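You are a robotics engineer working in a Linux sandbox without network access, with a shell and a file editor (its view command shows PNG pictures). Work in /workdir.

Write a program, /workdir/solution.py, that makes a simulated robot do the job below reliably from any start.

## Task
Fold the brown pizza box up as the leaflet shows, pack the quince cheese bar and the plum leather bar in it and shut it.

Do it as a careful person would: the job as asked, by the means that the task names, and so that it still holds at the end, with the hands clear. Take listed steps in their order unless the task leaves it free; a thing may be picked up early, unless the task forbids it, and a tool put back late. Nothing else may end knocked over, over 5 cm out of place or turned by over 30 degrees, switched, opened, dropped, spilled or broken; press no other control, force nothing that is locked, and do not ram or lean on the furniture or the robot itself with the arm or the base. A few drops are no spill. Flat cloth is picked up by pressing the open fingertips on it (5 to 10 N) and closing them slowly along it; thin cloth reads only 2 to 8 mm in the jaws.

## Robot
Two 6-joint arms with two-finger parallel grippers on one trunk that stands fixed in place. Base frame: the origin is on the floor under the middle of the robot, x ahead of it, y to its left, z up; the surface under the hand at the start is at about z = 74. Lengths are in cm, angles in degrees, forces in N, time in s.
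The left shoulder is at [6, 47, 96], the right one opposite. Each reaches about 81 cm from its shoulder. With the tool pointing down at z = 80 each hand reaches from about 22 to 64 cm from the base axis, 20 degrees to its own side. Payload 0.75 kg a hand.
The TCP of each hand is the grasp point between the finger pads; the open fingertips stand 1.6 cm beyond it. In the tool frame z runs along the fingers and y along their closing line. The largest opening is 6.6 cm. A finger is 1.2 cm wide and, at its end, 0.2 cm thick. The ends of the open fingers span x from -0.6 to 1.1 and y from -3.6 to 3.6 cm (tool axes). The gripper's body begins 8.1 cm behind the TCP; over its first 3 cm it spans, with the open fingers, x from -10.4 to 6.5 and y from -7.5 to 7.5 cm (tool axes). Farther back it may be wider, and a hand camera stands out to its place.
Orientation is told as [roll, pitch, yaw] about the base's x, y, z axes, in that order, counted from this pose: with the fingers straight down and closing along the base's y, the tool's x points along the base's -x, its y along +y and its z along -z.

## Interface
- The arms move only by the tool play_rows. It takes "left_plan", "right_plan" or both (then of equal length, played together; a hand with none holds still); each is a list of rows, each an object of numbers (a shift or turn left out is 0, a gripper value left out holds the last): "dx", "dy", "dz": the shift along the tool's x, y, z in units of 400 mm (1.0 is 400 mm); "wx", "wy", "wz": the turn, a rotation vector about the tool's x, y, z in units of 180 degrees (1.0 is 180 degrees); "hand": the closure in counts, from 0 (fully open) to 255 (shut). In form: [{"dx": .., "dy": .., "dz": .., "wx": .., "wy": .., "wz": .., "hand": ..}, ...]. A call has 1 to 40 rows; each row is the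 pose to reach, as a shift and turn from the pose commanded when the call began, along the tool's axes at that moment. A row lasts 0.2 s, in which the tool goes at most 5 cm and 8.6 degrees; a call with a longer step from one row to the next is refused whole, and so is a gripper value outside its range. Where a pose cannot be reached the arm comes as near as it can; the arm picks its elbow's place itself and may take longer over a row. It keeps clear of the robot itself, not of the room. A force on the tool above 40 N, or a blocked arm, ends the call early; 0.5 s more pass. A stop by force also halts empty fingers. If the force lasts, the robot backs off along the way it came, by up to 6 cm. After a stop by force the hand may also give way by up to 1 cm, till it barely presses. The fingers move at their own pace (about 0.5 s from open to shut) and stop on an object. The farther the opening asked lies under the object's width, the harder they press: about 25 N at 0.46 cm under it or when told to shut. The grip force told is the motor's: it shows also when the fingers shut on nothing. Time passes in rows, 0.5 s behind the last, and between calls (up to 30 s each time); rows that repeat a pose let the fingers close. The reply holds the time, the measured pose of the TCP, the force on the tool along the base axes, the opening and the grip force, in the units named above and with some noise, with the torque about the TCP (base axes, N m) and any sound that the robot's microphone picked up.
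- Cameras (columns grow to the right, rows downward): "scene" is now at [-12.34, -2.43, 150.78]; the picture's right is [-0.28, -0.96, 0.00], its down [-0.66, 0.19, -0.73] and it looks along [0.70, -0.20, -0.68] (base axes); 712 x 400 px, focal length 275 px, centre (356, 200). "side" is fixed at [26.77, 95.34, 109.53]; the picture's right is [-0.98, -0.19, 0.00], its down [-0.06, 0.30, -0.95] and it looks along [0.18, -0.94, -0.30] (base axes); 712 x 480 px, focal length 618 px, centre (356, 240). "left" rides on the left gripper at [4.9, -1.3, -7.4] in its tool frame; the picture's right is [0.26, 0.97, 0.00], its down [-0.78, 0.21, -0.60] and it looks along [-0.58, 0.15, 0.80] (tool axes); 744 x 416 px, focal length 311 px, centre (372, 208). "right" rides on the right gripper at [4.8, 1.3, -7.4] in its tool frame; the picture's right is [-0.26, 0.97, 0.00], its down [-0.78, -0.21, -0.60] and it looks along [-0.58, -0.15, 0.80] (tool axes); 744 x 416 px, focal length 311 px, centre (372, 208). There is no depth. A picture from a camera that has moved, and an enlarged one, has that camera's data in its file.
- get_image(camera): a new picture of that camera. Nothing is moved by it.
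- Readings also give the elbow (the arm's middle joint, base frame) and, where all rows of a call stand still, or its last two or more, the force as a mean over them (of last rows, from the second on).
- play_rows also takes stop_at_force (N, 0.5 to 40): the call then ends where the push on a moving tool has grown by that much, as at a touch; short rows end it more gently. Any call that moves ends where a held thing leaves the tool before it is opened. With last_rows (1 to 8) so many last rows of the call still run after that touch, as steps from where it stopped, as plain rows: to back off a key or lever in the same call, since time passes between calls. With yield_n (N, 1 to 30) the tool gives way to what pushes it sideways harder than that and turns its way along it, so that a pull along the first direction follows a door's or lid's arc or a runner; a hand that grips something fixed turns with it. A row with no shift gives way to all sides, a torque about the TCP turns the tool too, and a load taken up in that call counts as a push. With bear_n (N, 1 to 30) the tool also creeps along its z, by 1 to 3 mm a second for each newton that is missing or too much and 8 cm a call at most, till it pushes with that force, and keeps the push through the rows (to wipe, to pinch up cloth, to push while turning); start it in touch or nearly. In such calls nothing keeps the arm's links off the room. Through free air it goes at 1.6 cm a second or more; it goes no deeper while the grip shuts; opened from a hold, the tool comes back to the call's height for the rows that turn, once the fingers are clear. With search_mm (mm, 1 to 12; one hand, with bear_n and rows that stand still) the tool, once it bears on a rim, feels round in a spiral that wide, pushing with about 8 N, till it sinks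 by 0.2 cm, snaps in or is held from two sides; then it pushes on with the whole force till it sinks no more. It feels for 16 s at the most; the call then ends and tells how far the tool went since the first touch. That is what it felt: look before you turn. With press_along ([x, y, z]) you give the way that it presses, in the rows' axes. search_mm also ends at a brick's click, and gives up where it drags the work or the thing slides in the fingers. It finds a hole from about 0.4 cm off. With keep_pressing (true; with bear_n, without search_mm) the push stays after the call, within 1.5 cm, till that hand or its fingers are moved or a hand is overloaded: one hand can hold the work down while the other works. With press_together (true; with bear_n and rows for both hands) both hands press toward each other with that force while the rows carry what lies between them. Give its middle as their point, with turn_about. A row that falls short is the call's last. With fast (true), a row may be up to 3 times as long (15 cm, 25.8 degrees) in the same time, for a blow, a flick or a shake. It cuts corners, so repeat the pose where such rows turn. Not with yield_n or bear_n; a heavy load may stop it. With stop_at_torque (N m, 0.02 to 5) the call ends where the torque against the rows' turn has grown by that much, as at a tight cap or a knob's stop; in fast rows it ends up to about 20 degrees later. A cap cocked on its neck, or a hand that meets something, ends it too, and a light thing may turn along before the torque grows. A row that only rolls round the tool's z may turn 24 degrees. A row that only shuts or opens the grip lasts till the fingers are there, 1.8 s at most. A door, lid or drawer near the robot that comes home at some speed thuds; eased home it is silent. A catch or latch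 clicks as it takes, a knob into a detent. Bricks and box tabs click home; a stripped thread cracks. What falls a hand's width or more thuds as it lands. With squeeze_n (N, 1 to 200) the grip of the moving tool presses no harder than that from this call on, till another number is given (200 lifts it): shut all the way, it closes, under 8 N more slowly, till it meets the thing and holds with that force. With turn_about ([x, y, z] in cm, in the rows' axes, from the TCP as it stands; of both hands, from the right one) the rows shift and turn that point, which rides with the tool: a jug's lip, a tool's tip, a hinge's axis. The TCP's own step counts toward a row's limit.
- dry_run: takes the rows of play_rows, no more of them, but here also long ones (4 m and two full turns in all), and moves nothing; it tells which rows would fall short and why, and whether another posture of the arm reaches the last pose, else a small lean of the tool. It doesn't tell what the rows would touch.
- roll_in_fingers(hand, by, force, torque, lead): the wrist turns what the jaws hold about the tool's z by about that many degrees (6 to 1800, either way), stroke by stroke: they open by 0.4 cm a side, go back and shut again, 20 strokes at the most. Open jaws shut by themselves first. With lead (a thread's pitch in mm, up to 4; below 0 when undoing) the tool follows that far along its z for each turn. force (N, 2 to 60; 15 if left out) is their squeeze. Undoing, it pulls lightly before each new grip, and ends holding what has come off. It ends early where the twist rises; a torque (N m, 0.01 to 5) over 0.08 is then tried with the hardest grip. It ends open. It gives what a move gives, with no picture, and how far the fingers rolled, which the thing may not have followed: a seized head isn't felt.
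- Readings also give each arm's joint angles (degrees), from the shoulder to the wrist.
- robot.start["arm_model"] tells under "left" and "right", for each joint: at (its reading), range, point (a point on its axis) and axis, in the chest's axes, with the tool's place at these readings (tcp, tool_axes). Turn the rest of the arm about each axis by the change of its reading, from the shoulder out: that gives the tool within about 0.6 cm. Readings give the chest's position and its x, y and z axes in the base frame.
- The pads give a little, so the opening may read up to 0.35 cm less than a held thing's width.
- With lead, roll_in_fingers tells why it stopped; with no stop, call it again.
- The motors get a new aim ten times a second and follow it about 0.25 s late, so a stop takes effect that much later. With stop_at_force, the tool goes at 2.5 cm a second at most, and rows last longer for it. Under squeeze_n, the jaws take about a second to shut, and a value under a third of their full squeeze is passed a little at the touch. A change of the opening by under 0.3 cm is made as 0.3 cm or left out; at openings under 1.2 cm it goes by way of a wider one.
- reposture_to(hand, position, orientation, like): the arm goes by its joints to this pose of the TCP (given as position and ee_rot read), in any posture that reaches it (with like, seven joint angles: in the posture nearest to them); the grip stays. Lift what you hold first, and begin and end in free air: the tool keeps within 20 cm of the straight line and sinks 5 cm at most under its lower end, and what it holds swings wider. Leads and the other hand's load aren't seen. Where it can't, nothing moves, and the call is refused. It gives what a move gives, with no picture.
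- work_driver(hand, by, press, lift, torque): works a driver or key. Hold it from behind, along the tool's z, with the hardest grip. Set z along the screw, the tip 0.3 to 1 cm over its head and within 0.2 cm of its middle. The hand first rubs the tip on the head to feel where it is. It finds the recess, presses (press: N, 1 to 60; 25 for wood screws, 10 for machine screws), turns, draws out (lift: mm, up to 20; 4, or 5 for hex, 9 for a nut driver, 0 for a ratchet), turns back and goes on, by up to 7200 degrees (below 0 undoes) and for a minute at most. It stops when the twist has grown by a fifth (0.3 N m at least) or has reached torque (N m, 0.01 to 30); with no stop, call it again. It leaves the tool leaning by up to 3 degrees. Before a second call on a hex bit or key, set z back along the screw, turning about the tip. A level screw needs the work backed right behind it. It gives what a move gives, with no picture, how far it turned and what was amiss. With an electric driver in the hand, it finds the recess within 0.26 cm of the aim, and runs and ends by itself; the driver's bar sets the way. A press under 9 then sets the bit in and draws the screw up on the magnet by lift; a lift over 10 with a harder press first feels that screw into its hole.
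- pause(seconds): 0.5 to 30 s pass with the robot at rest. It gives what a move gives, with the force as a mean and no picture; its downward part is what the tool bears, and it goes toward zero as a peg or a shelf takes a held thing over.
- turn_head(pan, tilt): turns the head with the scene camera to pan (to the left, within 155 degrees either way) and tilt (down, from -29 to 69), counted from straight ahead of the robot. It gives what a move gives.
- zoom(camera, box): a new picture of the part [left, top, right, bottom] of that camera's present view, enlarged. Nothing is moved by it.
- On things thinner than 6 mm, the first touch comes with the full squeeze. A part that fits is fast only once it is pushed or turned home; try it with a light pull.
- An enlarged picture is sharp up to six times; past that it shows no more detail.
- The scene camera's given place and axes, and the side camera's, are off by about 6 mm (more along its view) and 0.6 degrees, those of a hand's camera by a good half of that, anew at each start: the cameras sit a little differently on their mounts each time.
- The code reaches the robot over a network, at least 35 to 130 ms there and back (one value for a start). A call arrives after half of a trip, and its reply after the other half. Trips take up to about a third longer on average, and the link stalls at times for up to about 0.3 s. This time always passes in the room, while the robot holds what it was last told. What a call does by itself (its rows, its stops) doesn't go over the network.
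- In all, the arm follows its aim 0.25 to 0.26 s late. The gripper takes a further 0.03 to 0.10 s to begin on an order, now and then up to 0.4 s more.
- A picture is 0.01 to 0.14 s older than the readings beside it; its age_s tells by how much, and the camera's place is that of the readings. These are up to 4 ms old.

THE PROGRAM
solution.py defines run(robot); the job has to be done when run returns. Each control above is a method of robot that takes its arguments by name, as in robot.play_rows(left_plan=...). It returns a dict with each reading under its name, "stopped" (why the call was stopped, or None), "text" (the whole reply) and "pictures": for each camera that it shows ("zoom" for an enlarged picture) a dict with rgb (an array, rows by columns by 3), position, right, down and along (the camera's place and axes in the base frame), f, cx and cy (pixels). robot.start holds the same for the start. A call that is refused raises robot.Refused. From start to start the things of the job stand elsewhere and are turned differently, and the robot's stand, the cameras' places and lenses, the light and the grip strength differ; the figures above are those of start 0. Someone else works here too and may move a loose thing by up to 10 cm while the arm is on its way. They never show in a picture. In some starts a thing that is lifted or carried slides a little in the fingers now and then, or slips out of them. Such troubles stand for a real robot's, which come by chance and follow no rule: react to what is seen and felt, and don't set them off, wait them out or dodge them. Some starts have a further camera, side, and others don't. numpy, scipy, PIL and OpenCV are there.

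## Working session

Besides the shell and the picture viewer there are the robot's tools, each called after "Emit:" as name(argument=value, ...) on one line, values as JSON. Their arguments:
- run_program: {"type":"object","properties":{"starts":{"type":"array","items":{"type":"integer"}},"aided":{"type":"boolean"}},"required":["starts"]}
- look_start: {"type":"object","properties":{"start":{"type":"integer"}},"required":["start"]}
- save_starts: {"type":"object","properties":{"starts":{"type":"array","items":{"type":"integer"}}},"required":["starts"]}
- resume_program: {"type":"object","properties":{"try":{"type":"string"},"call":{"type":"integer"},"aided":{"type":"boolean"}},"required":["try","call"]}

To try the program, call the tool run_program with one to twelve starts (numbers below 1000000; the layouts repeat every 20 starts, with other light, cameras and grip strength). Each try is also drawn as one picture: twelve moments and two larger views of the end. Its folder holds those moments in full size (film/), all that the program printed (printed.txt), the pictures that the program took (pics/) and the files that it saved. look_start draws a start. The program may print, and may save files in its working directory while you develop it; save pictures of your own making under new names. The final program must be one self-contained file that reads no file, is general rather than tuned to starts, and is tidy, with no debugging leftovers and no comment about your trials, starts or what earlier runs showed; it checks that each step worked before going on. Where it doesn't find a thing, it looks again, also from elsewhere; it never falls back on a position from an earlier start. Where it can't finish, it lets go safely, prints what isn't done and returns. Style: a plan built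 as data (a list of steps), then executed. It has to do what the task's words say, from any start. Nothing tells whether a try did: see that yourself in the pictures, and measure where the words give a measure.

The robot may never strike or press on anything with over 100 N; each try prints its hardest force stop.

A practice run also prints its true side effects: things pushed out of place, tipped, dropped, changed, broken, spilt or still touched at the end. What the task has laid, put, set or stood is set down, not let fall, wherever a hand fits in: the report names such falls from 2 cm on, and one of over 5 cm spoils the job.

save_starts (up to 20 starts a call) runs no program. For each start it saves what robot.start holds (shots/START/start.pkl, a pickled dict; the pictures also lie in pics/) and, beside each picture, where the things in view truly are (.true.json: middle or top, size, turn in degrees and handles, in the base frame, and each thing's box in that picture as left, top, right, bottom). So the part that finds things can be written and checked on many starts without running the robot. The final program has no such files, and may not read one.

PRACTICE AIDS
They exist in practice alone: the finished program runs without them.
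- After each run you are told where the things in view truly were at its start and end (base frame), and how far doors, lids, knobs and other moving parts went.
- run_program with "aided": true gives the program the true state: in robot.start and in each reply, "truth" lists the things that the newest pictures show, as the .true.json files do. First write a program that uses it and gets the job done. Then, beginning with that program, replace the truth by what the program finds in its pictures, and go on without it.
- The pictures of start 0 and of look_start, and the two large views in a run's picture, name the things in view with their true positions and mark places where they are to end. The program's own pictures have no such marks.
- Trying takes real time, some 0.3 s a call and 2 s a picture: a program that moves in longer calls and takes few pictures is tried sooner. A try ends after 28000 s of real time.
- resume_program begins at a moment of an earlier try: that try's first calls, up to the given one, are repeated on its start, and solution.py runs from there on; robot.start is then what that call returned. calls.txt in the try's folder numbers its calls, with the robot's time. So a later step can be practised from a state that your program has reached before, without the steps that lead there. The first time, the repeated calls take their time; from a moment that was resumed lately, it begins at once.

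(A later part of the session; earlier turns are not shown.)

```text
truly, parts that move: brown pizza box left back ear turns from 90 (shut) to 0 (open) degrees: 0 at the start, -35.1 to 172 on the way, 91.5 at the end; brown pizza box left side turns from 90 (shut) to 0 (open) degrees: -0 at the start, -0 to 151.1 on the way, 89.6 at the end; brown pizza box back wall turns from 90 (shut) to 0 (open) degrees: -0 at the start, -2.4 to 90.5 on the way, 88 at the end; brown pizza box left front ear turns from 90 (shut) to 0 (open) degrees: -0 at the start, -34.8 to 172 on the way, 89.6 at the end; brown pizza box left lid wing turns from 90 (shut) to 0 (open) degrees: 0 at the start, 0 to 172 on the way, 97.1 at the end; brown pizza box lid turns from 90 (shut) to 0 (open) degrees: 0 at the start, -1.6 to 92.3 on the way, 92.3 at the end; brown pizza box front wall turns from 90 (shut) to 0 (open) degrees: -0 at the start, -2 to 90.4 on the way, 89.6 at the end; brown pizza box right back ear turns from 90 (shut) to 0 (open) degrees: 0 at the start, -43.3 to 172 on the way, 91.2 at the end
The box is folded, packed and shut.

start 127: the program ran to its end; ended at 1125 s after 630 calls; force stops 0; side effects: none; picture: runs/109_start127/film.png
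truly, at the start (base frame, cm): brown pizza box middle [40.4, -0.6, 74.1], turned -13.0 degrees; quince cheese bar middle [22.9, -22.2, 74.8], turned 150.0 degrees; brown pizza box inside top [40.5, -0.4, 74.3], turned -13.0 degrees; plum leather bar middle [46.5, -25.1, 74.8], turned -68.0 degrees; brown pizza box left side middle [29.6, 1.9, 74.1], turned to -0.0 degrees (shut 90.0, open 0.0); brown pizza box inner wall middle [36.5, -18.2, 74.1], turned to -0.0 degrees (shut 90.0, open 0.0); brown pizza box left back ear middle [32.1, 12.8, 74.1], turned to 0.0 degrees (shut 90.0, open 0.0); brown pizza box left front ear middle [27.2, -9.1, 74.1], turned to -0.0 degrees (shut 90.0, open 0.0); brown pizza box wall top middle [37.2, -15.0, 74.1], turned to -0.0 degrees (shut 90.0, open 0.0); brown pizza box front wall middle [37.9, -11.9, 74.1], turned to -0.0 degrees (shut 90.0, open 0.0); brown pizza box back wall middle [43.0, 10.7, 74.1], turned to -0.0 degrees (shut 90.0, open 0.0); brown pizza box right front ear middle [48.7, -14.0, 74.1], turned to -0.0 degrees (shut 90.0, open 0.0); brown pizza box left lid wing middle [35.8, 24.0, 74.1], turned to 0.0 degrees (shut 90.0, open 0.0); brown pizza box right side middle [51.2, -3.0, 74.1], turned to -0.0 degrees (shut 90.0, open 0.0); brown pizza box lid middle [45.4, 21.5, 74.1], turned to 0.0 degrees (shut 90.0, open 0.0); brown pizza box right back ear middle [53.7, 8.0, 74.1], turned to 0.0 degrees (shut 90.0, open 0.0)
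truly, at the end (base frame, cm): brown pizza box middle [35.2, -11.9, 74.1], turned 4.0 degrees; quince cheese bar middle [38.4, -11.5, 75.1], turned 6.0 degrees; brown pizza box inside top [35.2, -11.7, 74.3], turned 4.0 degrees; plum leather bar middle [32.2, -11.8, 75.1], turned -176.0 degrees; brown pizza box wall top middle [35.8, -20.2, 80.0], turned to 82.3 degrees (shut 90.0, open 0.0); brown pizza box left front ear middle [30.6, -20.6, 77.1], turned to 89.6 degrees (shut 90.0, open 0.0); brown pizza box front wall middle [35.8, -20.5, 77.1], turned to 89.6 degrees (shut 90.0, open 0.0); brown pizza box inner wall middle [35.8, -19.8, 77.2], turned to 96.9 degrees (shut 90.0, open 0.0); brown pizza box lid flap middle [35.8, -19.4, 77.5], turned to 87.7 degrees (shut 90.0, open 0.0); brown pizza box right front ear middle [41.0, -19.8, 77.1], turned to 89.6 degrees (shut 90.0, open 0.0); brown pizza box lid middle [35.2, -11.2, 79.9], turned to 92.2 degrees (shut 90.0, open 0.0); brown pizza box left lid wing middle [27.5, -12.1, 77.7], turned to 91.2 degrees (shut 90.0, open 0.0); brown pizza box left side middle [27.1, -12.5, 77.1], turned to 89.6 degrees (shut 90.0, open 0.0); brown pizza box right lid wing middle [42.7, -11.0, 77.7], turned to 94.9 degrees (shut 90.0, open 0.0); brown pizza box right side middle [43.4, -11.3, 77.1], turned to 89.6 degrees (shut 90.0, open 0.0); brown pizza box left back ear middle [29.4, -4.0, 77.1], turned to 90.9 degrees (shut 90.0, open 0.0)
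truly, parts that move: brown pizza box left side turns from 90 (shut) to 0 (open) degrees: -0 at the start, -0 to 149.7 on the way, 89.6 at the end; brown pizza box inner wall turns from 90 (shut) to 0 (open) degrees: -0 at the start, -0 to 108.7 on the way, 96.9 at the end; brown pizza box left back ear turns from 90 (shut) to 0 (open) degrees: 0 at the start, -28.8 to 172 on the way, 90.9 at the end; brown pizza box left front ear turns from 90 (shut) to 0 (open) degrees: -0 at the start, -28.7 to 172 on the way, 89.6 at the end; brown pizza box wall top turns from 90 (shut) to 0 (open) degrees: -0 at the start, -0.3 to 96.9 on the way, 82.3 at the end; brown pizza box front wall turns from 90 (shut) to 0 (open) degrees: -0 at the start, -1.3 to 90.5 on the way, 89.6 at the end; brown pizza box back wall turns from 90 (shut) to 0 (open) degrees: -0 at the start, -2.9 to 90.5 on the way, 88 at the end; brown pizza box right front ear turns from 90 (shut) to 0 (open) degrees: -0 at the start, -43.6 to 172 on the way, 89.6 at the end
Could not fold the far side up at this go: stopped (left hand): the held thing left the tool; the commanded pose is now the measured one
The box is folded, packed and shut.

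start 130: the program ran to its end; ended at 1163 s after 606 calls; force stops 0; side effects: none; picture: runs/109_start130/film.png
truly, at the start (base frame, cm): brown pizza box middle [31.9, 11.3, 74.1], turned -7.0 degrees; quince cheese bar middle [26.0, -18.7, 74.8], turned 66.0 degrees; brown pizza box inside top [31.9, 11.5, 74.3], turned -7.0 degrees; plum leather bar middle [56.8, -10.6, 74.8], turned 22.0 degrees; brown pizza box back wall middle [33.4, 22.8, 74.1], turned to -0.0 degrees (shut 90.0, open 0.0); brown pizza box right back ear middle [44.3, 21.1, 74.1], turned to 0.0 degrees (shut 90.0, open 0.0); brown pizza box right side middle [42.8, 9.9, 74.1], turned to -0.0 degrees (shut 90.0, open 0.0); brown pizza box lid middle [34.8, 33.8, 74.1], turned to 0.0 degrees (shut 90.0, open 0.0); brown pizza box left back ear middle [22.4, 23.9, 74.1], turned to 0.0 degrees (shut 90.0, open 0.0); brown pizza box right lid wing middle [44.7, 32.8, 74.1], turned to 0.0 degrees (shut 90.0, open 0.0); brown pizza box left side middle [20.9, 12.7, 74.1], turned to -0.0 degrees (shut 90.0, open 0.0); brown pizza box inner wall middle [29.6, -6.5, 74.1], turned to -0.0 degrees (shut 90.0, open 0.0); brown pizza box front wall middle [30.4, -0.2, 74.1], turned to -0.0 degrees (shut 90.0, open 0.0); brown pizza box right front ear middle [41.4, -1.3, 74.1], turned to -0.0 degrees (shut 90.0, open 0.0); brown pizza box wall top middle [30.0, -3.4, 74.1], turned to -0.0 degrees (shut 90.0, open 0.0); brown pizza box left lid wing middle [24.9, 35.4, 74.1], turned to 0.0 degrees (shut 90.0, open 0.0)
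truly, at the end (base frame, cm): brown pizza box middle [34.9, -12.8, 74.1], turned 3.0 degrees; quince cheese bar middle [38.2, -12.7, 75.1], turned -175.0 degrees; brown pizza box inside top [34.9, -12.6, 74.3], turned 3.0 degrees; plum leather bar middle [32.2, -12.8, 75.1], turned 3.0 degrees; brown pizza box wall top middle [35.3, -21.1, 80.0], turned to 82.9 degrees (shut 90.0, open 0.0); brown pizza box left front ear middle [30.1, -21.3, 77.1], turned to 89.6 degrees (shut 90.0, open 0.0); brown pizza box front wall middle [35.3, -21.5, 77.1], turned to 89.6 degrees (shut 90.0, open 0.0); brown pizza box inner wall middle [35.3, -20.7, 77.2], turned to 96.4 degrees (shut 90.0, open 0.0); brown pizza box lid flap middle [35.3, -20.3, 77.5], turned to 87.7 degrees (shut 90.0, open 0.0); brown pizza box right front ear middle [40.5, -20.9, 77.1], turned to 89.6 degrees (shut 90.0, open 0.0); brown pizza box lid middle [34.9, -12.1, 79.9], turned to 92.2 degrees (shut 90.0, open 0.0); brown pizza box left lid wing middle [27.5, -12.8, 77.7], turned to 96.2 degrees (shut 90.0, open 0.0); brown pizza box left side middle [26.8, -13.1, 77.1], turned to 89.6 degrees (shut 90.0, open 0.0); brown pizza box right lid wing middle [42.5, -12.1, 77.7], turned to 93.3 degrees (shut 90.0, open 0.0); brown pizza box right side middle [43.1, -12.4, 77.1], turned to 89.6 degrees (shut 90.0, open 0.0); brown pizza box left back ear middle [29.3, -4.8, 77.1], turned to 91.4 degrees (shut 90.0, open 0.0)
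truly, parts that move: brown pizza box back wall turns from 90 (shut) to 0 (open) degrees: -0 at the start, -2.4 to 90.4 on the way, 88 at the end; brown pizza box right back ear turns from 90 (shut) to 0 (open) degrees: 0 at the start, -41 to 172 on the way, 90.6 at the end; brown pizza box right side turns from 90 (shut) to 0 (open) degrees: -0 at the start, -0 to 153 on the way, 89.6 at the end; brown pizza box lid turns from 90 (shut) to 0 (open) degrees: 0 at the start, -1.7 to 92.3 on the way, 92.2 at the end; brown pizza box left back ear turns from 90 (shut) to 0 (open) degrees: 0 at the start, -29.6 to 172 on the way, 91.4 at the end; brown pizza box right lid wing turns from 90 (shut) to 0 (open) degrees: 0 at the start, 0 to 172 on the way, 93.3 at the end; brown pizza box left side turns from 90 (shut) to 0 (open) degrees: -0 at the start, -0 to 149.9 on the way, 89.6 at the end; brown pizza box inner wall turns from 90 (shut) to 0 (open) degrees: -0 at the start, -0 to 109 on the way, 96.4 at the end
The box is folded, packed and shut.

start 131: the program ran to its end; ended at 1290 s after 697 calls; force stops 1, the hardest at 40 N; side effects: none; picture: runs/109_start131/film.png
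truly, at the start (base frame, cm): brown pizza box middle [37.1, 17.1, 74.1], turned 18.0 degrees; quince cheese bar middle [40.9, -15.6, 74.8], turned -92.0 degrees; brown pizza box inside top [37.1, 17.2, 74.3], turned 18.0 degrees; plum leather bar middle [51.7, -4.3, 74.8], turned 145.0 degrees; brown pizza box back wall middle [33.6, 28.1, 74.1], turned to -0.0 degrees (shut 90.0, open 0.0); brown pizza box right back ear middle [44.2, 31.2, 74.1], turned to 0.0 degrees (shut 90.0, open 0.0); brown pizza box right side middle [47.7, 20.4, 74.1], turned to -0.0 degrees (shut 90.0, open 0.0); brown pizza box lid middle [30.3, 38.6, 74.1], turned to 0.0 degrees (shut 90.0, open 0.0); brown pizza box left back ear middle [23.2, 24.5, 74.1], turned to 0.0 degrees (shut 90.0, open 0.0); brown pizza box right lid wing middle [39.6, 42.0, 74.1], turned to 0.0 degrees (shut 90.0, open 0.0); brown pizza box left side middle [26.6, 13.7, 74.1], turned to -0.0 degrees (shut 90.0, open 0.0); brown pizza box front wall middle [40.6, 6.1, 74.1], turned to -0.0 degrees (shut 90.0, open 0.0); brown pizza box right front ear middle [51.1, 9.7, 74.1], turned to -0.0 degrees (shut 90.0, open 0.0); brown pizza box left lid wing middle [20.7, 36.0, 74.1], turned to 0.0 degrees (shut 90.0, open 0.0); brown pizza box wall top middle [41.6, 3.0, 74.1], turned to -0.0 degrees (shut 90.0, open 0.0); brown pizza box left front ear middle [30.0, 3.0, 74.1], turned to -0.0 degrees (shut 90.0, open 0.0)
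truly, at the end (base frame, cm): brown pizza box middle [35.9, -12.0, 74.1], turned 5.0 degrees; quince cheese bar middle [39.3, -11.4, 75.1], turned 7.0 degrees; brown pizza box inside top [35.9, -11.8, 74.3], turned 5.0 degrees; plum leather bar middle [33.1, -11.5, 75.1], turned -174.0 degrees; brown pizza box wall top middle [36.6, -20.3, 80.0], turned to 83.0 degrees (shut 90.0, open 0.0); brown pizza box left front ear middle [31.4, -20.7, 77.1], turned to 89.6 degrees (shut 90.0, open 0.0); brown pizza box front wall middle [36.7, -20.6, 77.1], turned to 89.6 degrees (shut 90.0, open 0.0); brown pizza box inner wall middle [36.6, -19.9, 77.2], turned to 96.3 degrees (shut 90.0, open 0.0); brown pizza box lid flap middle [36.6, -19.6, 76.9], turned to 88.0 degrees (shut 90.0, open 0.0); brown pizza box right front ear middle [41.9, -19.8, 77.1], turned to 89.6 degrees (shut 90.0, open 0.0); brown pizza box lid middle [35.8, -11.5, 79.6], turned to 92.2 degrees (shut 90.0, open 0.0); brown pizza box left side middle [27.7, -12.7, 77.1], turned to 89.6 degrees (shut 90.0, open 0.0); brown pizza box left lid wing middle [28.3, -12.4, 77.4], turned to 92.3 degrees (shut 90.0, open 0.0); brown pizza box right lid wing middle [43.4, -11.0, 77.4], turned to 94.0 degrees (shut 90.0, open 0.0); brown pizza box right side middle [44.0, -11.2, 77.1], turned to 89.5 degrees (shut 90.0, open 0.0); brown pizza box left back ear middle [29.9, -4.3, 77.1], turned to 92.4 degrees (shut 90.0, open 0.0)
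truly, parts that move: brown pizza box back wall turns from 90 (shut) to 0 (open) degrees: -0 at the start, -2.6 to 90.4 on the way, 90 at the end; brown pizza box right back ear turns from 90 (shut) to 0 (open) degrees: 0 at the start, -39.7 to 172 on the way, 90.7 at the end; brown pizza box right side turns from 90 (shut) to 0 (open) degrees: -0 at the start, -0 to 152 on the way, 89.5 at the end; brown pizza box lid turns from 90 (shut) to 0 (open) degrees: 0 at the start, -1.7 to 92.2 on the way, 92.2 at the end; brown pizza box left back ear turns from 90 (shut) to 0 (open) degrees: 0 at the start, -30.1 to 172 on the way, 92.4 at the end; brown pizza box right lid wing turns from 90 (shut) to 0 (open) degrees: 0 at the start, 0 to 172 on the way, 94 at the end; brown pizza box left side turns from 90 (shut) to 0 (open) degrees: -0 at the start, -0 to 150.3 on the way, 89.6 at the end; brown pizza box front wall turns from 90 (shut) to 0 (open) degrees: -0 at the start, -1.4 to 90.4 on the way, 89.6 at the end
Could not pack the quince cheese bar at this go: the quince cheese bar is not between the fingers
The box is folded, packed and shut.

start 133: the program ran to its end; ended at 1225 s after 649 calls; force stops 0; side effects: none; picture: runs/109_start133/film.png
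truly, at the start (base frame, cm): brown pizza box middle [46.0, 1.3, 74.1], turned -4.0 degrees; quince cheese bar middle [31.7, -21.9, 74.8], turned 4.0 degrees; brown pizza box inside top [46.0, 1.5, 74.3], turned -4.0 degrees; plum leather bar middle [54.9, -30.7, 74.8], turned 13.0 degrees; brown pizza box left side middle [35.0, 2.0, 74.1], turned to -0.0 degrees (shut 90.0, open 0.0); brown pizza box left back ear middle [35.7, 13.2, 74.1], turned to 0.0 degrees (shut 90.0, open 0.0); brown pizza box inner wall middle [44.8, -16.7, 74.1], turned to -0.0 degrees (shut 90.0, open 0.0); brown pizza box wall top middle [45.0, -13.5, 74.1], turned to -0.0 degrees (shut 90.0, open 0.0); brown pizza box back wall middle [46.7, 12.8, 74.1], turned to -0.0 degrees (shut 90.0, open 0.0); brown pizza box left front ear middle [34.2, -9.2, 74.1], turned to -0.0 degrees (shut 90.0, open 0.0); brown pizza box front wall middle [45.3, -10.3, 74.1], turned to -0.0 degrees (shut 90.0, open 0.0); brown pizza box left lid wing middle [37.5, 24.9, 74.1], turned to 0.0 degrees (shut 90.0, open 0.0); brown pizza box lid middle [47.5, 23.9, 74.1], turned to 0.0 degrees (shut 90.0, open 0.0); brown pizza box right front ear middle [56.3, -10.7, 74.1], turned to -0.0 degrees (shut 90.0, open 0.0); brown pizza box right side middle [57.0, 0.6, 74.1], turned to -0.0 degrees (shut 90.0, open 0.0); brown pizza box right back ear middle [57.8, 11.8, 74.1], turned to 0.0 degrees (shut 90.0, open 0.0)
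truly, at the end (base frame, cm): brown pizza box middle [34.6, -12.0, 74.1], turned 3.0 degrees; quince cheese bar middle [39.2, -11.5, 75.1], turned 16.0 degrees; brown pizza box inside top [34.6, -11.8, 74.3], turned 3.0 degrees; plum leather bar middle [32.8, -12.9, 75.1], turned 4.0 degrees; brown pizza box wall top middle [35.0, -20.4, 80.0], turned to 78.3 degrees (shut 90.0, open 0.0); brown pizza box lid flap middle [35.0, -19.5, 79.0], turned to 92.0 degrees (shut 90.0, open 0.0); brown pizza box left front ear middle [29.7, -20.6, 77.1], turned to 89.6 degrees (shut 90.0, open 0.0); brown pizza box front wall middle [35.0, -20.7, 77.1], turned to 89.6 degrees (shut 90.0, open 0.0); brown pizza box inner wall middle [35.0, -20.0, 77.2], turned to 100.8 degrees (shut 90.0, open 0.0); brown pizza box right front ear middle [40.3, -20.1, 77.1], turned to 89.6 degrees (shut 90.0, open 0.0); brown pizza box lid middle [34.5, -11.3, 80.7], turned to 86.8 degrees (shut 90.0, open 0.0); brown pizza box left lid wing middle [27.0, -12.2, 78.5], turned to 92.6 degrees (shut 90.0, open 0.0); brown pizza box left side middle [26.4, -12.4, 77.1], turned to 88.8 degrees (shut 90.0, open 0.0); brown pizza box right lid wing middle [42.3, -11.5, 78.5], turned to 87.9 degrees (shut 90.0, open 0.0); brown pizza box right side middle [42.8, -11.6, 77.1], turned to 88.8 degrees (shut 90.0, open 0.0); brown pizza box left back ear middle [28.9, -3.9, 77.1], turned to 89.5 degrees (shut 90.0, open 0.0)
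truly, parts that move: brown pizza box left side turns from 90 (shut) to 0 (open) degrees: -0 at the start, -0 to 149.9 on the way, 88.8 at the end; brown pizza box left back ear turns from 90 (shut) to 0 (open) degrees: 0 at the start, -29.4 to 172 on the way, 89.5 at the end; brown pizza box inner wall turns from 90 (shut) to 0 (open) degrees: -0 at the start, -0 to 110.9 on the way, 100.8 at the end; brown pizza box wall top turns from 90 (shut) to 0 (open) degrees: -0 at the start, -0.3 to 90.9 on the way, 78.3 at the end; brown pizza box back wall turns from 90 (shut) to 0 (open) degrees: -0 at the start, -2.6 to 90.5 on the way, 88.1 at the end; brown pizza box left front ear turns from 90 (shut) to 0 (open) degrees: -0 at the start, -29.3 to 172 on the way, 89.6 at the end; brown pizza box front wall turns from 90 (shut) to 0 (open) degrees: -0 at the start, -2.1 to 90.7 on the way, 89.6 at the end; brown pizza box left lid wing turns from 90 (shut) to 0 (open) degrees: 0 at the start, 0 to 172 on the way, 92.6 at the end
Could not move the bars out of the way at this go: the plum leather bar is not where it was
The box is folded, packed and shut.

start 135: the program ran to its end; ended at 1335 s after 706 calls; force stops 0; side effects: none; picture: runs/109_start135/film.png
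truly, at the start (base frame, cm): brown pizza box middle [36.3, 11.7, 74.1], turned 7.0 degrees; quince cheese bar middle [29.8, -12.3, 74.8], turned -104.0 degrees; brown pizza box inside top [36.3, 11.9, 74.3], turned 7.0 degrees; plum leather bar middle [49.9, -21.0, 74.8], turned 31.0 degrees; brown pizza box back wall middle [34.8, 23.2, 74.1], turned to -0.0 degrees (shut 90.0, open 0.0); brown pizza box right side middle [47.3, 13.2, 74.1], turned to -0.0 degrees (shut 90.0, open 0.0); brown pizza box right back ear middle [45.8, 24.3, 74.1], turned to 0.0 degrees (shut 90.0, open 0.0); brown pizza box left side middle [25.3, 10.3, 74.1], turned to -0.0 degrees (shut 90.0, open 0.0); brown pizza box left back ear middle [23.9, 21.5, 74.1], turned to 0.0 degrees (shut 90.0, open 0.0); pizza box leaflet middle [62.9, 16.6, 87.3], turned -75.0 degrees; brown pizza box front wall middle [37.8, 0.3, 74.1], turned to -0.0 degrees (shut 90.0, open 0.0); brown pizza box right front ear middle [48.7, 2.0, 74.1], turned to -0.0 degrees (shut 90.0, open 0.0); brown pizza box lid middle [33.4, 34.2, 74.1], turned to 0.0 degrees (shut 90.0, open 0.0); brown pizza box wall top middle [38.2, -3.0, 74.1], turned to -0.0 degrees (shut 90.0, open 0.0); brown pizza box right lid wing middle [43.2, 35.8, 74.1], turned to 0.0 degrees (shut 90.0, open 0.0); brown pizza box left front ear middle [26.8, -0.8, 74.1], turned to -0.0 degrees (shut 90.0, open 0.0)
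truly, at the end (base frame, cm): brown pizza box middle [34.9, -12.5, 74.1], turned 3.0 degrees; quince cheese bar middle [38.0, -12.0, 75.1], turned 4.0 degrees; brown pizza box inside top [34.9, -12.3, 74.3], turned 3.0 degrees; plum leather bar middle [31.9, -12.1, 75.1], turned 3.0 degrees; brown pizza box wall top middle [35.3, -20.8, 80.0], turned to 83.0 degrees (shut 90.0, open 0.0); brown pizza box left front ear middle [30.1, -21.1, 77.1], turned to 89.6 degrees (shut 90.0, open 0.0); brown pizza box front wall middle [35.4, -21.1, 77.1], turned to 89.6 degrees (shut 90.0, open 0.0); brown pizza box inner wall middle [35.3, -20.4, 77.2], turned to 96.2 degrees (shut 90.0, open 0.0); brown pizza box lid flap middle [35.3, -20.0, 77.3], turned to 87.1 degrees (shut 90.0, open 0.0); brown pizza box right front ear middle [40.6, -20.5, 77.1], turned to 89.6 degrees (shut 90.0, open 0.0); brown pizza box lid middle [34.9, -11.8, 79.9], turned to 92.7 degrees (shut 90.0, open 0.0); brown pizza box left lid wing middle [27.3, -12.5, 77.6], turned to 92.2 degrees (shut 90.0, open 0.0); brown pizza box left side middle [26.8, -12.9, 77.1], turned to 89.6 degrees (shut 90.0, open 0.0); brown pizza box right lid wing middle [42.4, -11.7, 77.6], turned to 95.9 degrees (shut 90.0, open 0.0); brown pizza box right side middle [43.1, -12.1, 77.1], turned to 89.9 degrees (shut 90.0, open 0.0); brown pizza box left back ear middle [29.3, -4.5, 77.1], turned to 90.5 degrees (shut 90.0, open 0.0)
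truly, parts that move: brown pizza box back wall turns from 90 (shut) to 0 (open) degrees: -0 at the start, -2.5 to 90.5 on the way, 87.9 at the end; brown pizza box right side turns from 90 (shut) to 0 (open) degrees: -0 at the start, -0 to 152.6 on the way, 89.9 at the end; brown pizza box right back ear turns from 90 (shut) to 0 (open) degrees: 0 at the start, -41.1 to 172 on the way, 91.6 at the end; brown pizza box left side turns from 90 (shut) to 0 (open) degrees: -0 at the start, -0 to 149.9 on the way, 89.6 at the end; brown pizza box left back ear turns from 90 (shut) to 0 (open) degrees: 0 at the start, -29.5 to 172 on the way, 90.5 at the end; brown pizza box front wall turns from 90 (shut) to 0 (open) degrees: -0 at the start, -3.4 to 90.4 on the way, 89.6 at the end; brown pizza box right front ear turns from 90 (shut) to 0 (open) degrees: -0 at the start, -40.8 to 172 on the way, 89.6 at the end; brown pizza box lid turns from 90 (shut) to 0 (open) degrees: 0 at the start, -1.6 to 92.7 on the way, 92.7 at the end
Could not fold the near side up at this go: stopped (right hand): the held thing left the tool; the commanded pose is now the measured one
The box is folded, packed and shut.

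start 136: the program ran to its end; ended at 1174 s after 622 calls; force stops 0; side effects: none; picture: runs/109_start136/film.png
truly, at the start (base frame, cm): brown pizza box middle [32.2, 7.8, 74.1], turned 18.0 degrees; quince cheese bar middle [57.9, -11.2, 74.8], turned -58.0 degrees; brown pizza box inside top [32.1, 8.0, 74.3], turned 18.0 degrees; plum leather bar middle [41.0, -17.9, 74.8], turned -20.0 degrees; brown pizza box back wall middle [28.6, 18.8, 74.1], turned to -0.0 degrees (shut 90.0, open 0.0); brown pizza box right side middle [42.7, 11.2, 74.1], turned to -0.0 degrees (shut 90.0, open 0.0); brown pizza box right back ear middle [39.2, 21.9, 74.1], turned to 0.0 degrees (shut 90.0, open 0.0); brown pizza box left side middle [21.6, 4.4, 74.1], turned to -0.0 degrees (shut 90.0, open 0.0); brown pizza box left back ear middle [18.2, 15.1, 74.1], turned to 0.0 degrees (shut 90.0, open 0.0); brown pizza box front wall middle [35.7, -3.2, 74.1], turned to -0.0 degrees (shut 90.0, open 0.0); brown pizza box lid middle [25.2, 29.3, 74.1], turned to 0.0 degrees (shut 90.0, open 0.0); brown pizza box right front ear middle [46.2, 0.5, 74.1], turned to -0.0 degrees (shut 90.0, open 0.0); brown pizza box wall top middle [36.7, -6.3, 74.1], turned to -0.0 degrees (shut 90.0, open 0.0); brown pizza box right lid wing middle [34.6, 32.7, 74.1], turned to 0.0 degrees (shut 90.0, open 0.0); brown pizza box left front ear middle [25.1, -6.3, 74.1], turned to -0.0 degrees (shut 90.0, open 0.0); brown pizza box left lid wing middle [15.7, 26.6, 74.1], turned to 0.0 degrees (shut 90.0, open 0.0)
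truly, at the end (base frame, cm): brown pizza box middle [35.2, -13.3, 74.1], turned 3.0 degrees; quince cheese bar middle [38.2, -13.3, 75.1], turned 1.0 degrees; brown pizza box inside top [35.2, -13.1, 74.3], turned 3.0 degrees; plum leather bar middle [32.4, -13.3, 75.1], turned 3.0 degrees; brown pizza box wall top middle [35.6, -21.6, 80.0], turned to 84.1 degrees (shut 90.0, open 0.0); brown pizza box left front ear middle [30.4, -21.8, 77.1], turned to 89.6 degrees (shut 90.0, open 0.0); brown pizza box front wall middle [35.6, -21.9, 77.1], turned to 89.5 degrees (shut 90.0, open 0.0); brown pizza box inner wall middle [35.6, -21.2, 77.2], turned to 95.2 degrees (shut 90.0, open 0.0); brown pizza box lid flap middle [35.6, -20.8, 77.4], turned to 87.6 degrees (shut 90.0, open 0.0); brown pizza box right front ear middle [40.8, -21.3, 77.1], turned to 89.6 degrees (shut 90.0, open 0.0); brown pizza box lid middle [35.2, -12.6, 79.9], turned to 92.2 degrees (shut 90.0, open 0.0); brown pizza box left lid wing middle [27.6, -13.2, 77.6], turned to 91.3 degrees (shut 90.0, open 0.0); brown pizza box left side middle [27.1, -13.6, 77.1], turned to 89.6 degrees (shut 90.0, open 0.0); brown pizza box right lid wing middle [42.7, -12.6, 77.7], turned to 95.2 degrees (shut 90.0, open 0.0); brown pizza box right side middle [43.4, -12.9, 77.1], turned to 89.6 degrees (shut 90.0, open 0.0); brown pizza box left back ear middle [29.6, -5.2, 77.1], turned to 91.2 degrees (shut 90.0, open 0.0)
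truly, parts that move: brown pizza box back wall turns from 90 (shut) to 0 (open) degrees: -0 at the start, -2.9 to 90.5 on the way, 88 at the end; brown pizza box right side turns from 90 (shut) to 0 (open) degrees: -0 at the start, -0 to 153.4 on the way, 89.6 at the end; brown pizza box right back ear turns from 90 (shut) to 0 (open) degrees: 0 at the start, -44.3 to 172 on the way, 91 at the end; brown pizza box left side turns from 90 (shut) to 0 (open) degrees: -0 at the start, -0 to 149.9 on the way, 89.6 at the end; brown pizza box left back ear turns from 90 (shut) to 0 (open) degrees: 0 at the start, -29.4 to 172 on the way, 91.2 at the end; brown pizza box front wall turns from 90 (shut) to 0 (open) degrees: -0 at the start, -1.7 to 90.4 on the way, 89.5 at the end; brown pizza box lid turns from 90 (shut) to 0 (open) degrees: 0 at the start, -1.6 to 92.4 on the way, 92.2 at the end; brown pizza box right front ear turns from 90 (shut) to 0 (open) degrees: -0 at the start, -44 to 172 on the way, 89.6 at the end
The box is folded, packed and shut.

start 137: the program ran to its end; ended at 1277 s after 675 calls; force stops 0; side effects: none; picture: runs/109_start137/film.png
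truly, at the start (base frame, cm): brown pizza box middle [30.2, 8.2, 74.1], turned 9.0 degrees; quince cheese bar middle [28.9, -15.8, 74.8], turned -88.0 degrees; brown pizza box inside top [30.2, 8.4, 74.3], turned 9.0 degrees; plum leather bar middle [44.4, -15.1, 74.8], turned 90.0 degrees; brown pizza box back wall middle [28.3, 19.6, 74.1], turned to -0.0 degrees (shut 90.0, open 0.0); brown pizza box inner wall middle [33.1, -9.6, 74.1], turned to -0.0 degrees (shut 90.0, open 0.0); brown pizza box right back ear middle [39.3, 21.1, 74.1], turned to 0.0 degrees (shut 90.0, open 0.0); brown pizza box right side middle [41.1, 10.0, 74.1], turned to -0.0 degrees (shut 90.0, open 0.0); brown pizza box wall top middle [32.6, -6.4, 74.1], turned to -0.0 degrees (shut 90.0, open 0.0); brown pizza box left back ear middle [17.5, 17.6, 74.1], turned to 0.0 degrees (shut 90.0, open 0.0); brown pizza box left side middle [19.3, 6.4, 74.1], turned to -0.0 degrees (shut 90.0, open 0.0); brown pizza box lid middle [26.6, 30.5, 74.1], turned to 0.0 degrees (shut 90.0, open 0.0); brown pizza box front wall middle [32.0, -3.2, 74.1], turned to -0.0 degrees (shut 90.0, open 0.0); brown pizza box right lid wing middle [36.3, 32.5, 74.1], turned to 0.0 degrees (shut 90.0, open 0.0); brown pizza box right front ear middle [42.9, -1.1, 74.1], turned to -0.0 degrees (shut 90.0, open 0.0); brown pizza box left front ear middle [21.1, -4.7, 74.1], turned to -0.0 degrees (shut 90.0, open 0.0)
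truly, at the end (base frame, cm): brown pizza box middle [34.9, -12.0, 74.1], turned 5.0 degrees; quince cheese bar middle [38.3, -11.7, 75.1], turned 7.0 degrees; brown pizza box inside top [34.9, -11.8, 74.3], turned 5.0 degrees; plum leather bar middle [32.1, -12.1, 75.1], turned 5.0 degrees; brown pizza box wall top middle [35.6, -20.3, 80.0], turned to 82.6 degrees (shut 90.0, open 0.0); brown pizza box left front ear middle [30.4, -20.8, 77.1], turned to 89.6 degrees (shut 90.0, open 0.0); brown pizza box front wall middle [35.7, -20.7, 77.1], turned to 89.6 degrees (shut 90.0, open 0.0); brown pizza box lid flap middle [35.6, -19.5, 77.6], turned to 88.0 degrees (shut 90.0, open 0.0); brown pizza box inner wall middle [35.6, -20.0, 77.2], turned to 96.7 degrees (shut 90.0, open 0.0); brown pizza box right front ear middle [40.9, -19.8, 77.1], turned to 89.6 degrees (shut 90.0, open 0.0); brown pizza box lid middle [34.8, -11.3, 80.0], turned to 91.8 degrees (shut 90.0, open 0.0); brown pizza box left lid wing middle [27.5, -12.3, 77.7], turned to 96.9 degrees (shut 90.0, open 0.0); brown pizza box left side middle [26.8, -12.8, 77.1], turned to 89.6 degrees (shut 90.0, open 0.0); pizza box leaflet middle [63.3, 35.4, 87.3], turned -74.0 degrees; brown pizza box right lid wing middle [42.4, -11.0, 77.7], turned to 93.5 degrees (shut 90.0, open 0.0); brown pizza box right side middle [43.0, -11.3, 77.1], turned to 89.6 degrees (shut 90.0, open 0.0)
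truly, parts that move: brown pizza box back wall turns from 90 (shut) to 0 (open) degrees: -0 at the start, -2.5 to 90.4 on the way, 87.9 at the end; brown pizza box inner wall turns from 90 (shut) to 0 (open) degrees: -0 at the start, -0 to 109 on the way, 96.7 at the end; brown pizza box right back ear turns from 90 (shut) to 0 (open) degrees: 0 at the start, -43.5 to 172 on the way, 91.2 at the end; brown pizza box right side turns from 90 (shut) to 0 (open) degrees: -0 at the start, -0 to 153.5 on the way, 89.6 at the end; brown pizza box wall top turns from 90 (shut) to 0 (open) degrees: -0 at the start, -0.3 to 97.1 on the way, 82.6 at the end; brown pizza box left back ear turns from 90 (shut) to 0 (open) degrees: 0 at the start, -32.3 to 172 on the way, 90.9 at the end; brown pizza box left side turns from 90 (shut) to 0 (open) degrees: -0 at the start, -0 to 150.8 on the way, 89.6 at the end; brown pizza box lid turns from 90 (shut) to 0 (open) degrees: 0 at the start, -1.7 to 92.1 on the way, 91.8 at the end
Could not pack the quince cheese bar at this go: the quince cheese bar is not between the fingers
The box is folded, packed and shut.

start 138: the program ran to its end; ended at 1283 s after 669 calls; force stops 0; side effects: none; picture: runs/109_start138/film.png
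truly, at the start (base frame, cm): brown pizza box middle [33.3, 12.9, 74.1], turned 30.0 degrees; quince cheese bar middle [22.6, -12.4, 74.8], turned 47.0 degrees; brown pizza box inside top [33.2, 13.1, 74.3], turned 30.0 degrees; plum leather bar middle [38.1, -17.1, 74.8], turned -174.0 degrees; brown pizza box right back ear middle [37.3, 28.2, 74.1], turned to 0.0 degrees (shut 90.0, open 0.0); brown pizza box right side middle [42.9, 18.4, 74.1], turned to -0.0 degrees (shut 90.0, open 0.0); brown pizza box back wall middle [27.6, 23.0, 74.1], turned to -0.0 degrees (shut 90.0, open 0.0); brown pizza box right lid wing middle [30.6, 37.8, 74.1], turned to 0.0 degrees (shut 90.0, open 0.0); pizza box leaflet middle [62.8, 24.6, 87.3], turned -80.0 degrees; brown pizza box right front ear middle [48.5, 8.6, 74.1], turned to -0.0 degrees (shut 90.0, open 0.0); brown pizza box lid middle [22.1, 32.6, 74.1], turned to 0.0 degrees (shut 90.0, open 0.0); brown pizza box front wall middle [39.0, 2.8, 74.1], turned to -0.0 degrees (shut 90.0, open 0.0); brown pizza box left back ear middle [18.1, 17.2, 74.1], turned to 0.0 degrees (shut 90.0, open 0.0); brown pizza box left side middle [23.7, 7.4, 74.1], turned to -0.0 degrees (shut 90.0, open 0.0); brown pizza box wall top middle [40.6, 0.0, 74.1], turned to -0.0 degrees (shut 90.0, open 0.0); brown pizza box left front ear middle [29.2, -2.3, 74.1], turned to -0.0 degrees (shut 90.0, open 0.0)
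truly, at the end (base frame, cm): brown pizza box middle [35.6, -12.3, 74.1], turned 4.0 degrees; quince cheese bar middle [38.6, -11.6, 75.1], turned 4.0 degrees; brown pizza box inside top [35.6, -12.1, 74.3], turned 4.0 degrees; plum leather bar middle [32.9, -12.4, 75.1], turned 4.0 degrees; brown pizza box wall top middle [36.2, -20.6, 80.0], turned to 82.4 degrees (shut 90.0, open 0.0); brown pizza box left front ear middle [31.0, -21.0, 77.1], turned to 89.6 degrees (shut 90.0, open 0.0); brown pizza box front wall middle [36.3, -21.0, 77.1], turned to 89.6 degrees (shut 90.0, open 0.0); brown pizza box inner wall middle [36.2, -20.3, 77.2], turned to 96.8 degrees (shut 90.0, open 0.0); brown pizza box lid flap middle [36.2, -19.8, 77.5], turned to 87.7 degrees (shut 90.0, open 0.0); brown pizza box right front ear middle [41.5, -20.2, 77.1], turned to 89.6 degrees (shut 90.0, open 0.0); brown pizza box lid middle [35.6, -11.6, 79.9], turned to 92.2 degrees (shut 90.0, open 0.0); brown pizza box left lid wing middle [28.2, -12.5, 77.7], turned to 97.9 degrees (shut 90.0, open 0.0); brown pizza box left side middle [27.5, -12.9, 77.1], turned to 89.6 degrees (shut 90.0, open 0.0); brown pizza box right lid wing middle [43.2, -11.4, 77.7], turned to 93.5 degrees (shut 90.0, open 0.0); brown pizza box right side middle [43.8, -11.7, 77.1], turned to 89.6 degrees (shut 90.0, open 0.0); pizza box leaflet middle [62.8, 24.6, 87.3], turned -80.0 degrees
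truly, parts that move: brown pizza box right back ear turns from 90 (shut) to 0 (open) degrees: 0 at the start, -42.6 to 172 on the way, 91.1 at the end; brown pizza box right side turns from 90 (shut) to 0 (open) degrees: -0 at the start, -0.2 to 153.4 on the way, 89.6 at the end; brown pizza box back wall turns from 90 (shut) to 0 (open) degrees: -0 at the start, -2.5 to 90.5 on the way, 88 at the end; brown pizza box right lid wing turns from 90 (shut) to 0 (open) degrees: 0 at the start, 0 to 172 on the way, 93.5 at the end; brown pizza box right front ear turns from 90 (shut) to 0 (open) degrees: -0 at the start, -42.3 to 172 on the way, 89.6 at the end; brown pizza box lid turns from 90 (shut) to 0 (open) degrees: 0 at the start, -1.6 to 92.3 on the way, 92.2 at the end; brown pizza box front wall turns from 90 (shut) to 0 (open) degrees: -0 at the start, -1.2 to 90.4 on the way, 89.6 at the end; brown pizza box left back ear turns from 90 (shut) to 0 (open) degrees: 0 at the start, -30.2 to 172 on the way, 91.8 at the end
The box is folded, packed and shut.

start 139: the program ran to its end; ended at 1209 s after 642 calls; force stops 1, the hardest at 40 N; side effects: none; picture: runs/109_start139/film.png
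truly, at the start (base frame, cm): brown pizza box middle [37.9, 13.7, 74.1], turned 21.0 degrees; quince cheese bar middle [34.3, -14.8, 74.8], turned 27.0 degrees; brown pizza box inside top [37.9, 13.8, 74.3], turned 21.0 degrees; plum leather bar middle [51.9, -11.3, 74.8], turned 68.0 degrees; brown pizza box left side middle [27.6, 9.7, 74.1], turned to -0.0 degrees (shut 90.0, open 0.0); brown pizza box left front ear middle [31.7, -0.8, 74.1], turned to -0.0 degrees (shut 90.0, open 0.0); brown pizza box left back ear middle [23.6, 20.2, 74.1], turned to 0.0 degrees (shut 90.0, open 0.0); brown pizza box back wall middle [33.8, 24.5, 74.1], turned to -0.0 degrees (shut 90.0, open 0.0); brown pizza box inner wall middle [44.4, -3.1, 74.1], turned to -0.0 degrees (shut 90.0, open 0.0); brown pizza box wall top middle [43.2, -0.1, 74.1], turned to -0.0 degrees (shut 90.0, open 0.0); brown pizza box front wall middle [42.1, 2.9, 74.1], turned to -0.0 degrees (shut 90.0, open 0.0); brown pizza box right side middle [48.3, 17.7, 74.1], turned to -0.0 degrees (shut 90.0, open 0.0); brown pizza box right back ear middle [44.2, 28.2, 74.1], turned to 0.0 degrees (shut 90.0, open 0.0); brown pizza box right front ear middle [52.3, 7.1, 74.1], turned to -0.0 degrees (shut 90.0, open 0.0); brown pizza box lid middle [29.8, 34.8, 74.1], turned to -0.0 degrees (shut 90.0, open 0.0); brown pizza box left lid wing middle [20.4, 31.6, 74.1], turned to 0.0 degrees (shut 90.0, open 0.0)
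truly, at the end (base frame, cm): brown pizza box middle [35.7, -11.8, 74.1], turned 5.0 degrees; quince cheese bar middle [38.8, -11.3, 75.1], turned 7.0 degrees; brown pizza box inside top [35.7, -11.7, 74.3], turned 5.0 degrees; plum leather bar middle [32.9, -12.3, 75.1], turned 5.0 degrees; brown pizza box wall top middle [36.4, -20.2, 80.0], turned to 82.5 degrees (shut 90.0, open 0.0); brown pizza box left front ear middle [31.2, -20.6, 77.1], turned to 89.6 degrees (shut 90.0, open 0.0); brown pizza box front wall middle [36.5, -20.5, 77.1], turned to 89.6 degrees (shut 90.0, open 0.0); brown pizza box inner wall middle [36.4, -19.8, 77.2], turned to 96.7 degrees (shut 90.0, open 0.0); brown pizza box lid flap middle [36.4, -19.3, 77.4], turned to 87.3 degrees (shut 90.0, open 0.0); brown pizza box right front ear middle [41.6, -19.7, 77.0], turned to 89.6 degrees (shut 90.0, open 0.0); brown pizza box lid middle [35.6, -11.1, 79.9], turned to 92.5 degrees (shut 90.0, open 0.0); brown pizza box left lid wing middle [28.0, -12.2, 77.6], turned to 91.8 degrees (shut 90.0, open 0.0); brown pizza box left side middle [27.5, -12.6, 77.1], turned to 89.6 degrees (shut 90.0, open 0.0); brown pizza box right lid wing middle [43.2, -10.8, 77.6], turned to 94.0 degrees (shut 90.0, open 0.0); brown pizza box right side middle [43.8, -11.1, 77.1], turned to 90.2 degrees (shut 90.0, open 0.0); brown pizza box left back ear middle [29.7, -4.0, 77.1], turned to 90.2 degrees (shut 90.0, open 0.0)
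truly, parts that move: brown pizza box left side turns from 90 (shut) to 0 (open) degrees: -0 at the start, -0 to 149.9 on the way, 89.6 at the end; brown pizza box left front ear turns from 90 (shut) to 0 (open) degrees: -0 at the start, -29.2 to 172 on the way, 89.6 at the end; brown pizza box left back ear turns from 90 (shut) to 0 (open) degrees: 0 at the start, -29.3 to 172 on the way, 90.2 at the end; brown pizza box back wall turns from 90 (shut) to 0 (open) degrees: -0 at the start, -2.3 to 90.5 on the way, 87.9 at the end; brown pizza box inner wall turns from 90 (shut) to 0 (open) degrees: -0 at the start, -0 to 108.4 on the way, 96.7 at the end; brown pizza box wall top turns from 90 (shut) to 0 (open) degrees: -0 at the start, -0.3 to 96.7 on the way, 82.5 at the end; brown pizza box front wall turns from 90 (shut) to 0 (open) degrees: -0 at the start, -1.6 to 90.4 on the way, 89.6 at the end; brown pizza box right side turns from 90 (shut) to 0 (open) degrees: -0 at the start, -0 to 154.4 on the way, 90.2 at the end
The box is folded, packed and shut.
```

```bash
cd /workdir && md5sum solution.py && ls runs/109_start133/pics | grep png | tail -16 | tr '\n' ' '; tail -62 runs/109_start133/calls.txt | awk '{printf "%s:%s:%s ", $1,$2,substr($4,1,4)}'; ls runs/109_start133/film
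```

```text
b58722ae55b80acbf5bc31a84521c7fe  solution.py
646_right.png 647_zoom.png 654_zoom.png 655_scene.png 661_right.png 662_zoom.png 669_zoom.png 670_scene.png 671_zoom.png 673_right.png 675_right.png 677_right.png 680_zoom.png 692_zoom.png 702_zoom.png 704_zoom.png 588:1106.7:play 589:1107.6:play 590:1108.4:play 591:1109.3:play 592:1109.4:get_ 593:1109.6:zoom 594:1114.1:play 595:1115.2:play 596:1118.8:play 597:1120.2:play 598:1122.9:play 599:1125.7:play 600:1125.7:zoom 601:1126.9:get_ 602:1132.6:play 603:1133.3:play 604:1134.1:play 605:1134.8:play 606:1135.6:play 607:1135.6:get_ 608:1135.8:zoom 609:1141.1:play 610:1143.5:play 611:1146.4:play 612:1148.8:play 613:1151.7:play 614:1154.7:play 615:1154.7:zoom 616:1155.6:get_ 617:1155.8:zoom 618:1162.2:play 619:1162.3:get_ 620:1166.7:play 621:1166.7:get_ 622:1171.1:play 623:1171.1:get_ 624:1173.8:play 625:1174.6:play 626:1174.6:zoom 627:1177.4:play 628:1178.3:play 629:1183.1:play 630:1184.6:play 631:1191.2:play 632:1193.0:play 633:1196.9:play 634:1198.9:play 635:1202.0:play 636:1203.4:play 637:1204.8:play 638:1204.8:zoom 639:1205.7:play 640:1206.4:play 641:1207.2:play 642:1210.1:play 643:1211.9:play 644:1214.2:play 645:1217.0:play 646:1219.6:play 647:1219.6:zoom 648:1224.6:play 649:1224.7:zoom 00_0s.png
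01_33s.png
02_70s.png
03_126s.png
04_224s.png
05_355s.png
06_534s.png
07_647s.png
08_797s.png
09_992s.png
10_1102s.png
11_1225s.png
```

```bash
cd /workdir && md5sum solution.py tmp/final_b.py && ls runs/109_start133/pics | tail -40 && cat runs/109_start133/printed.txt | tail -30
```

```text
b58722ae55b80acbf5bc31a84521c7fe  solution.py
b58722ae55b80acbf5bc31a84521c7fe  tmp/final_b.py
632_zoom.json
632_zoom.png
639_zoom.json
639_zoom.png
640_scene.json
640_scene.png
641_scene.json
641_scene.png
646_right.json
646_right.png
647_zoom.json
647_zoom.png
654_zoom.json
654_zoom.png
655_scene.json
655_scene.png
661_right.json
661_right.png
662_zoom.json
662_zoom.png
669_zoom.json
669_zoom.png
670_scene.json
670_scene.png
671_zoom.json
671_zoom.png
673_right.json
673_right.png
675_right.json
675_right.png
677_right.json
677_right.png
680_zoom.json
680_zoom.png
692_zoom.json
692_zoom.png
702_zoom.json
702_zoom.png
704_zoom.json
704_zoom.png
Could not move the bars out of the way at this go: the plum leather bar is not where it was
The box is folded, packed and shut.
```

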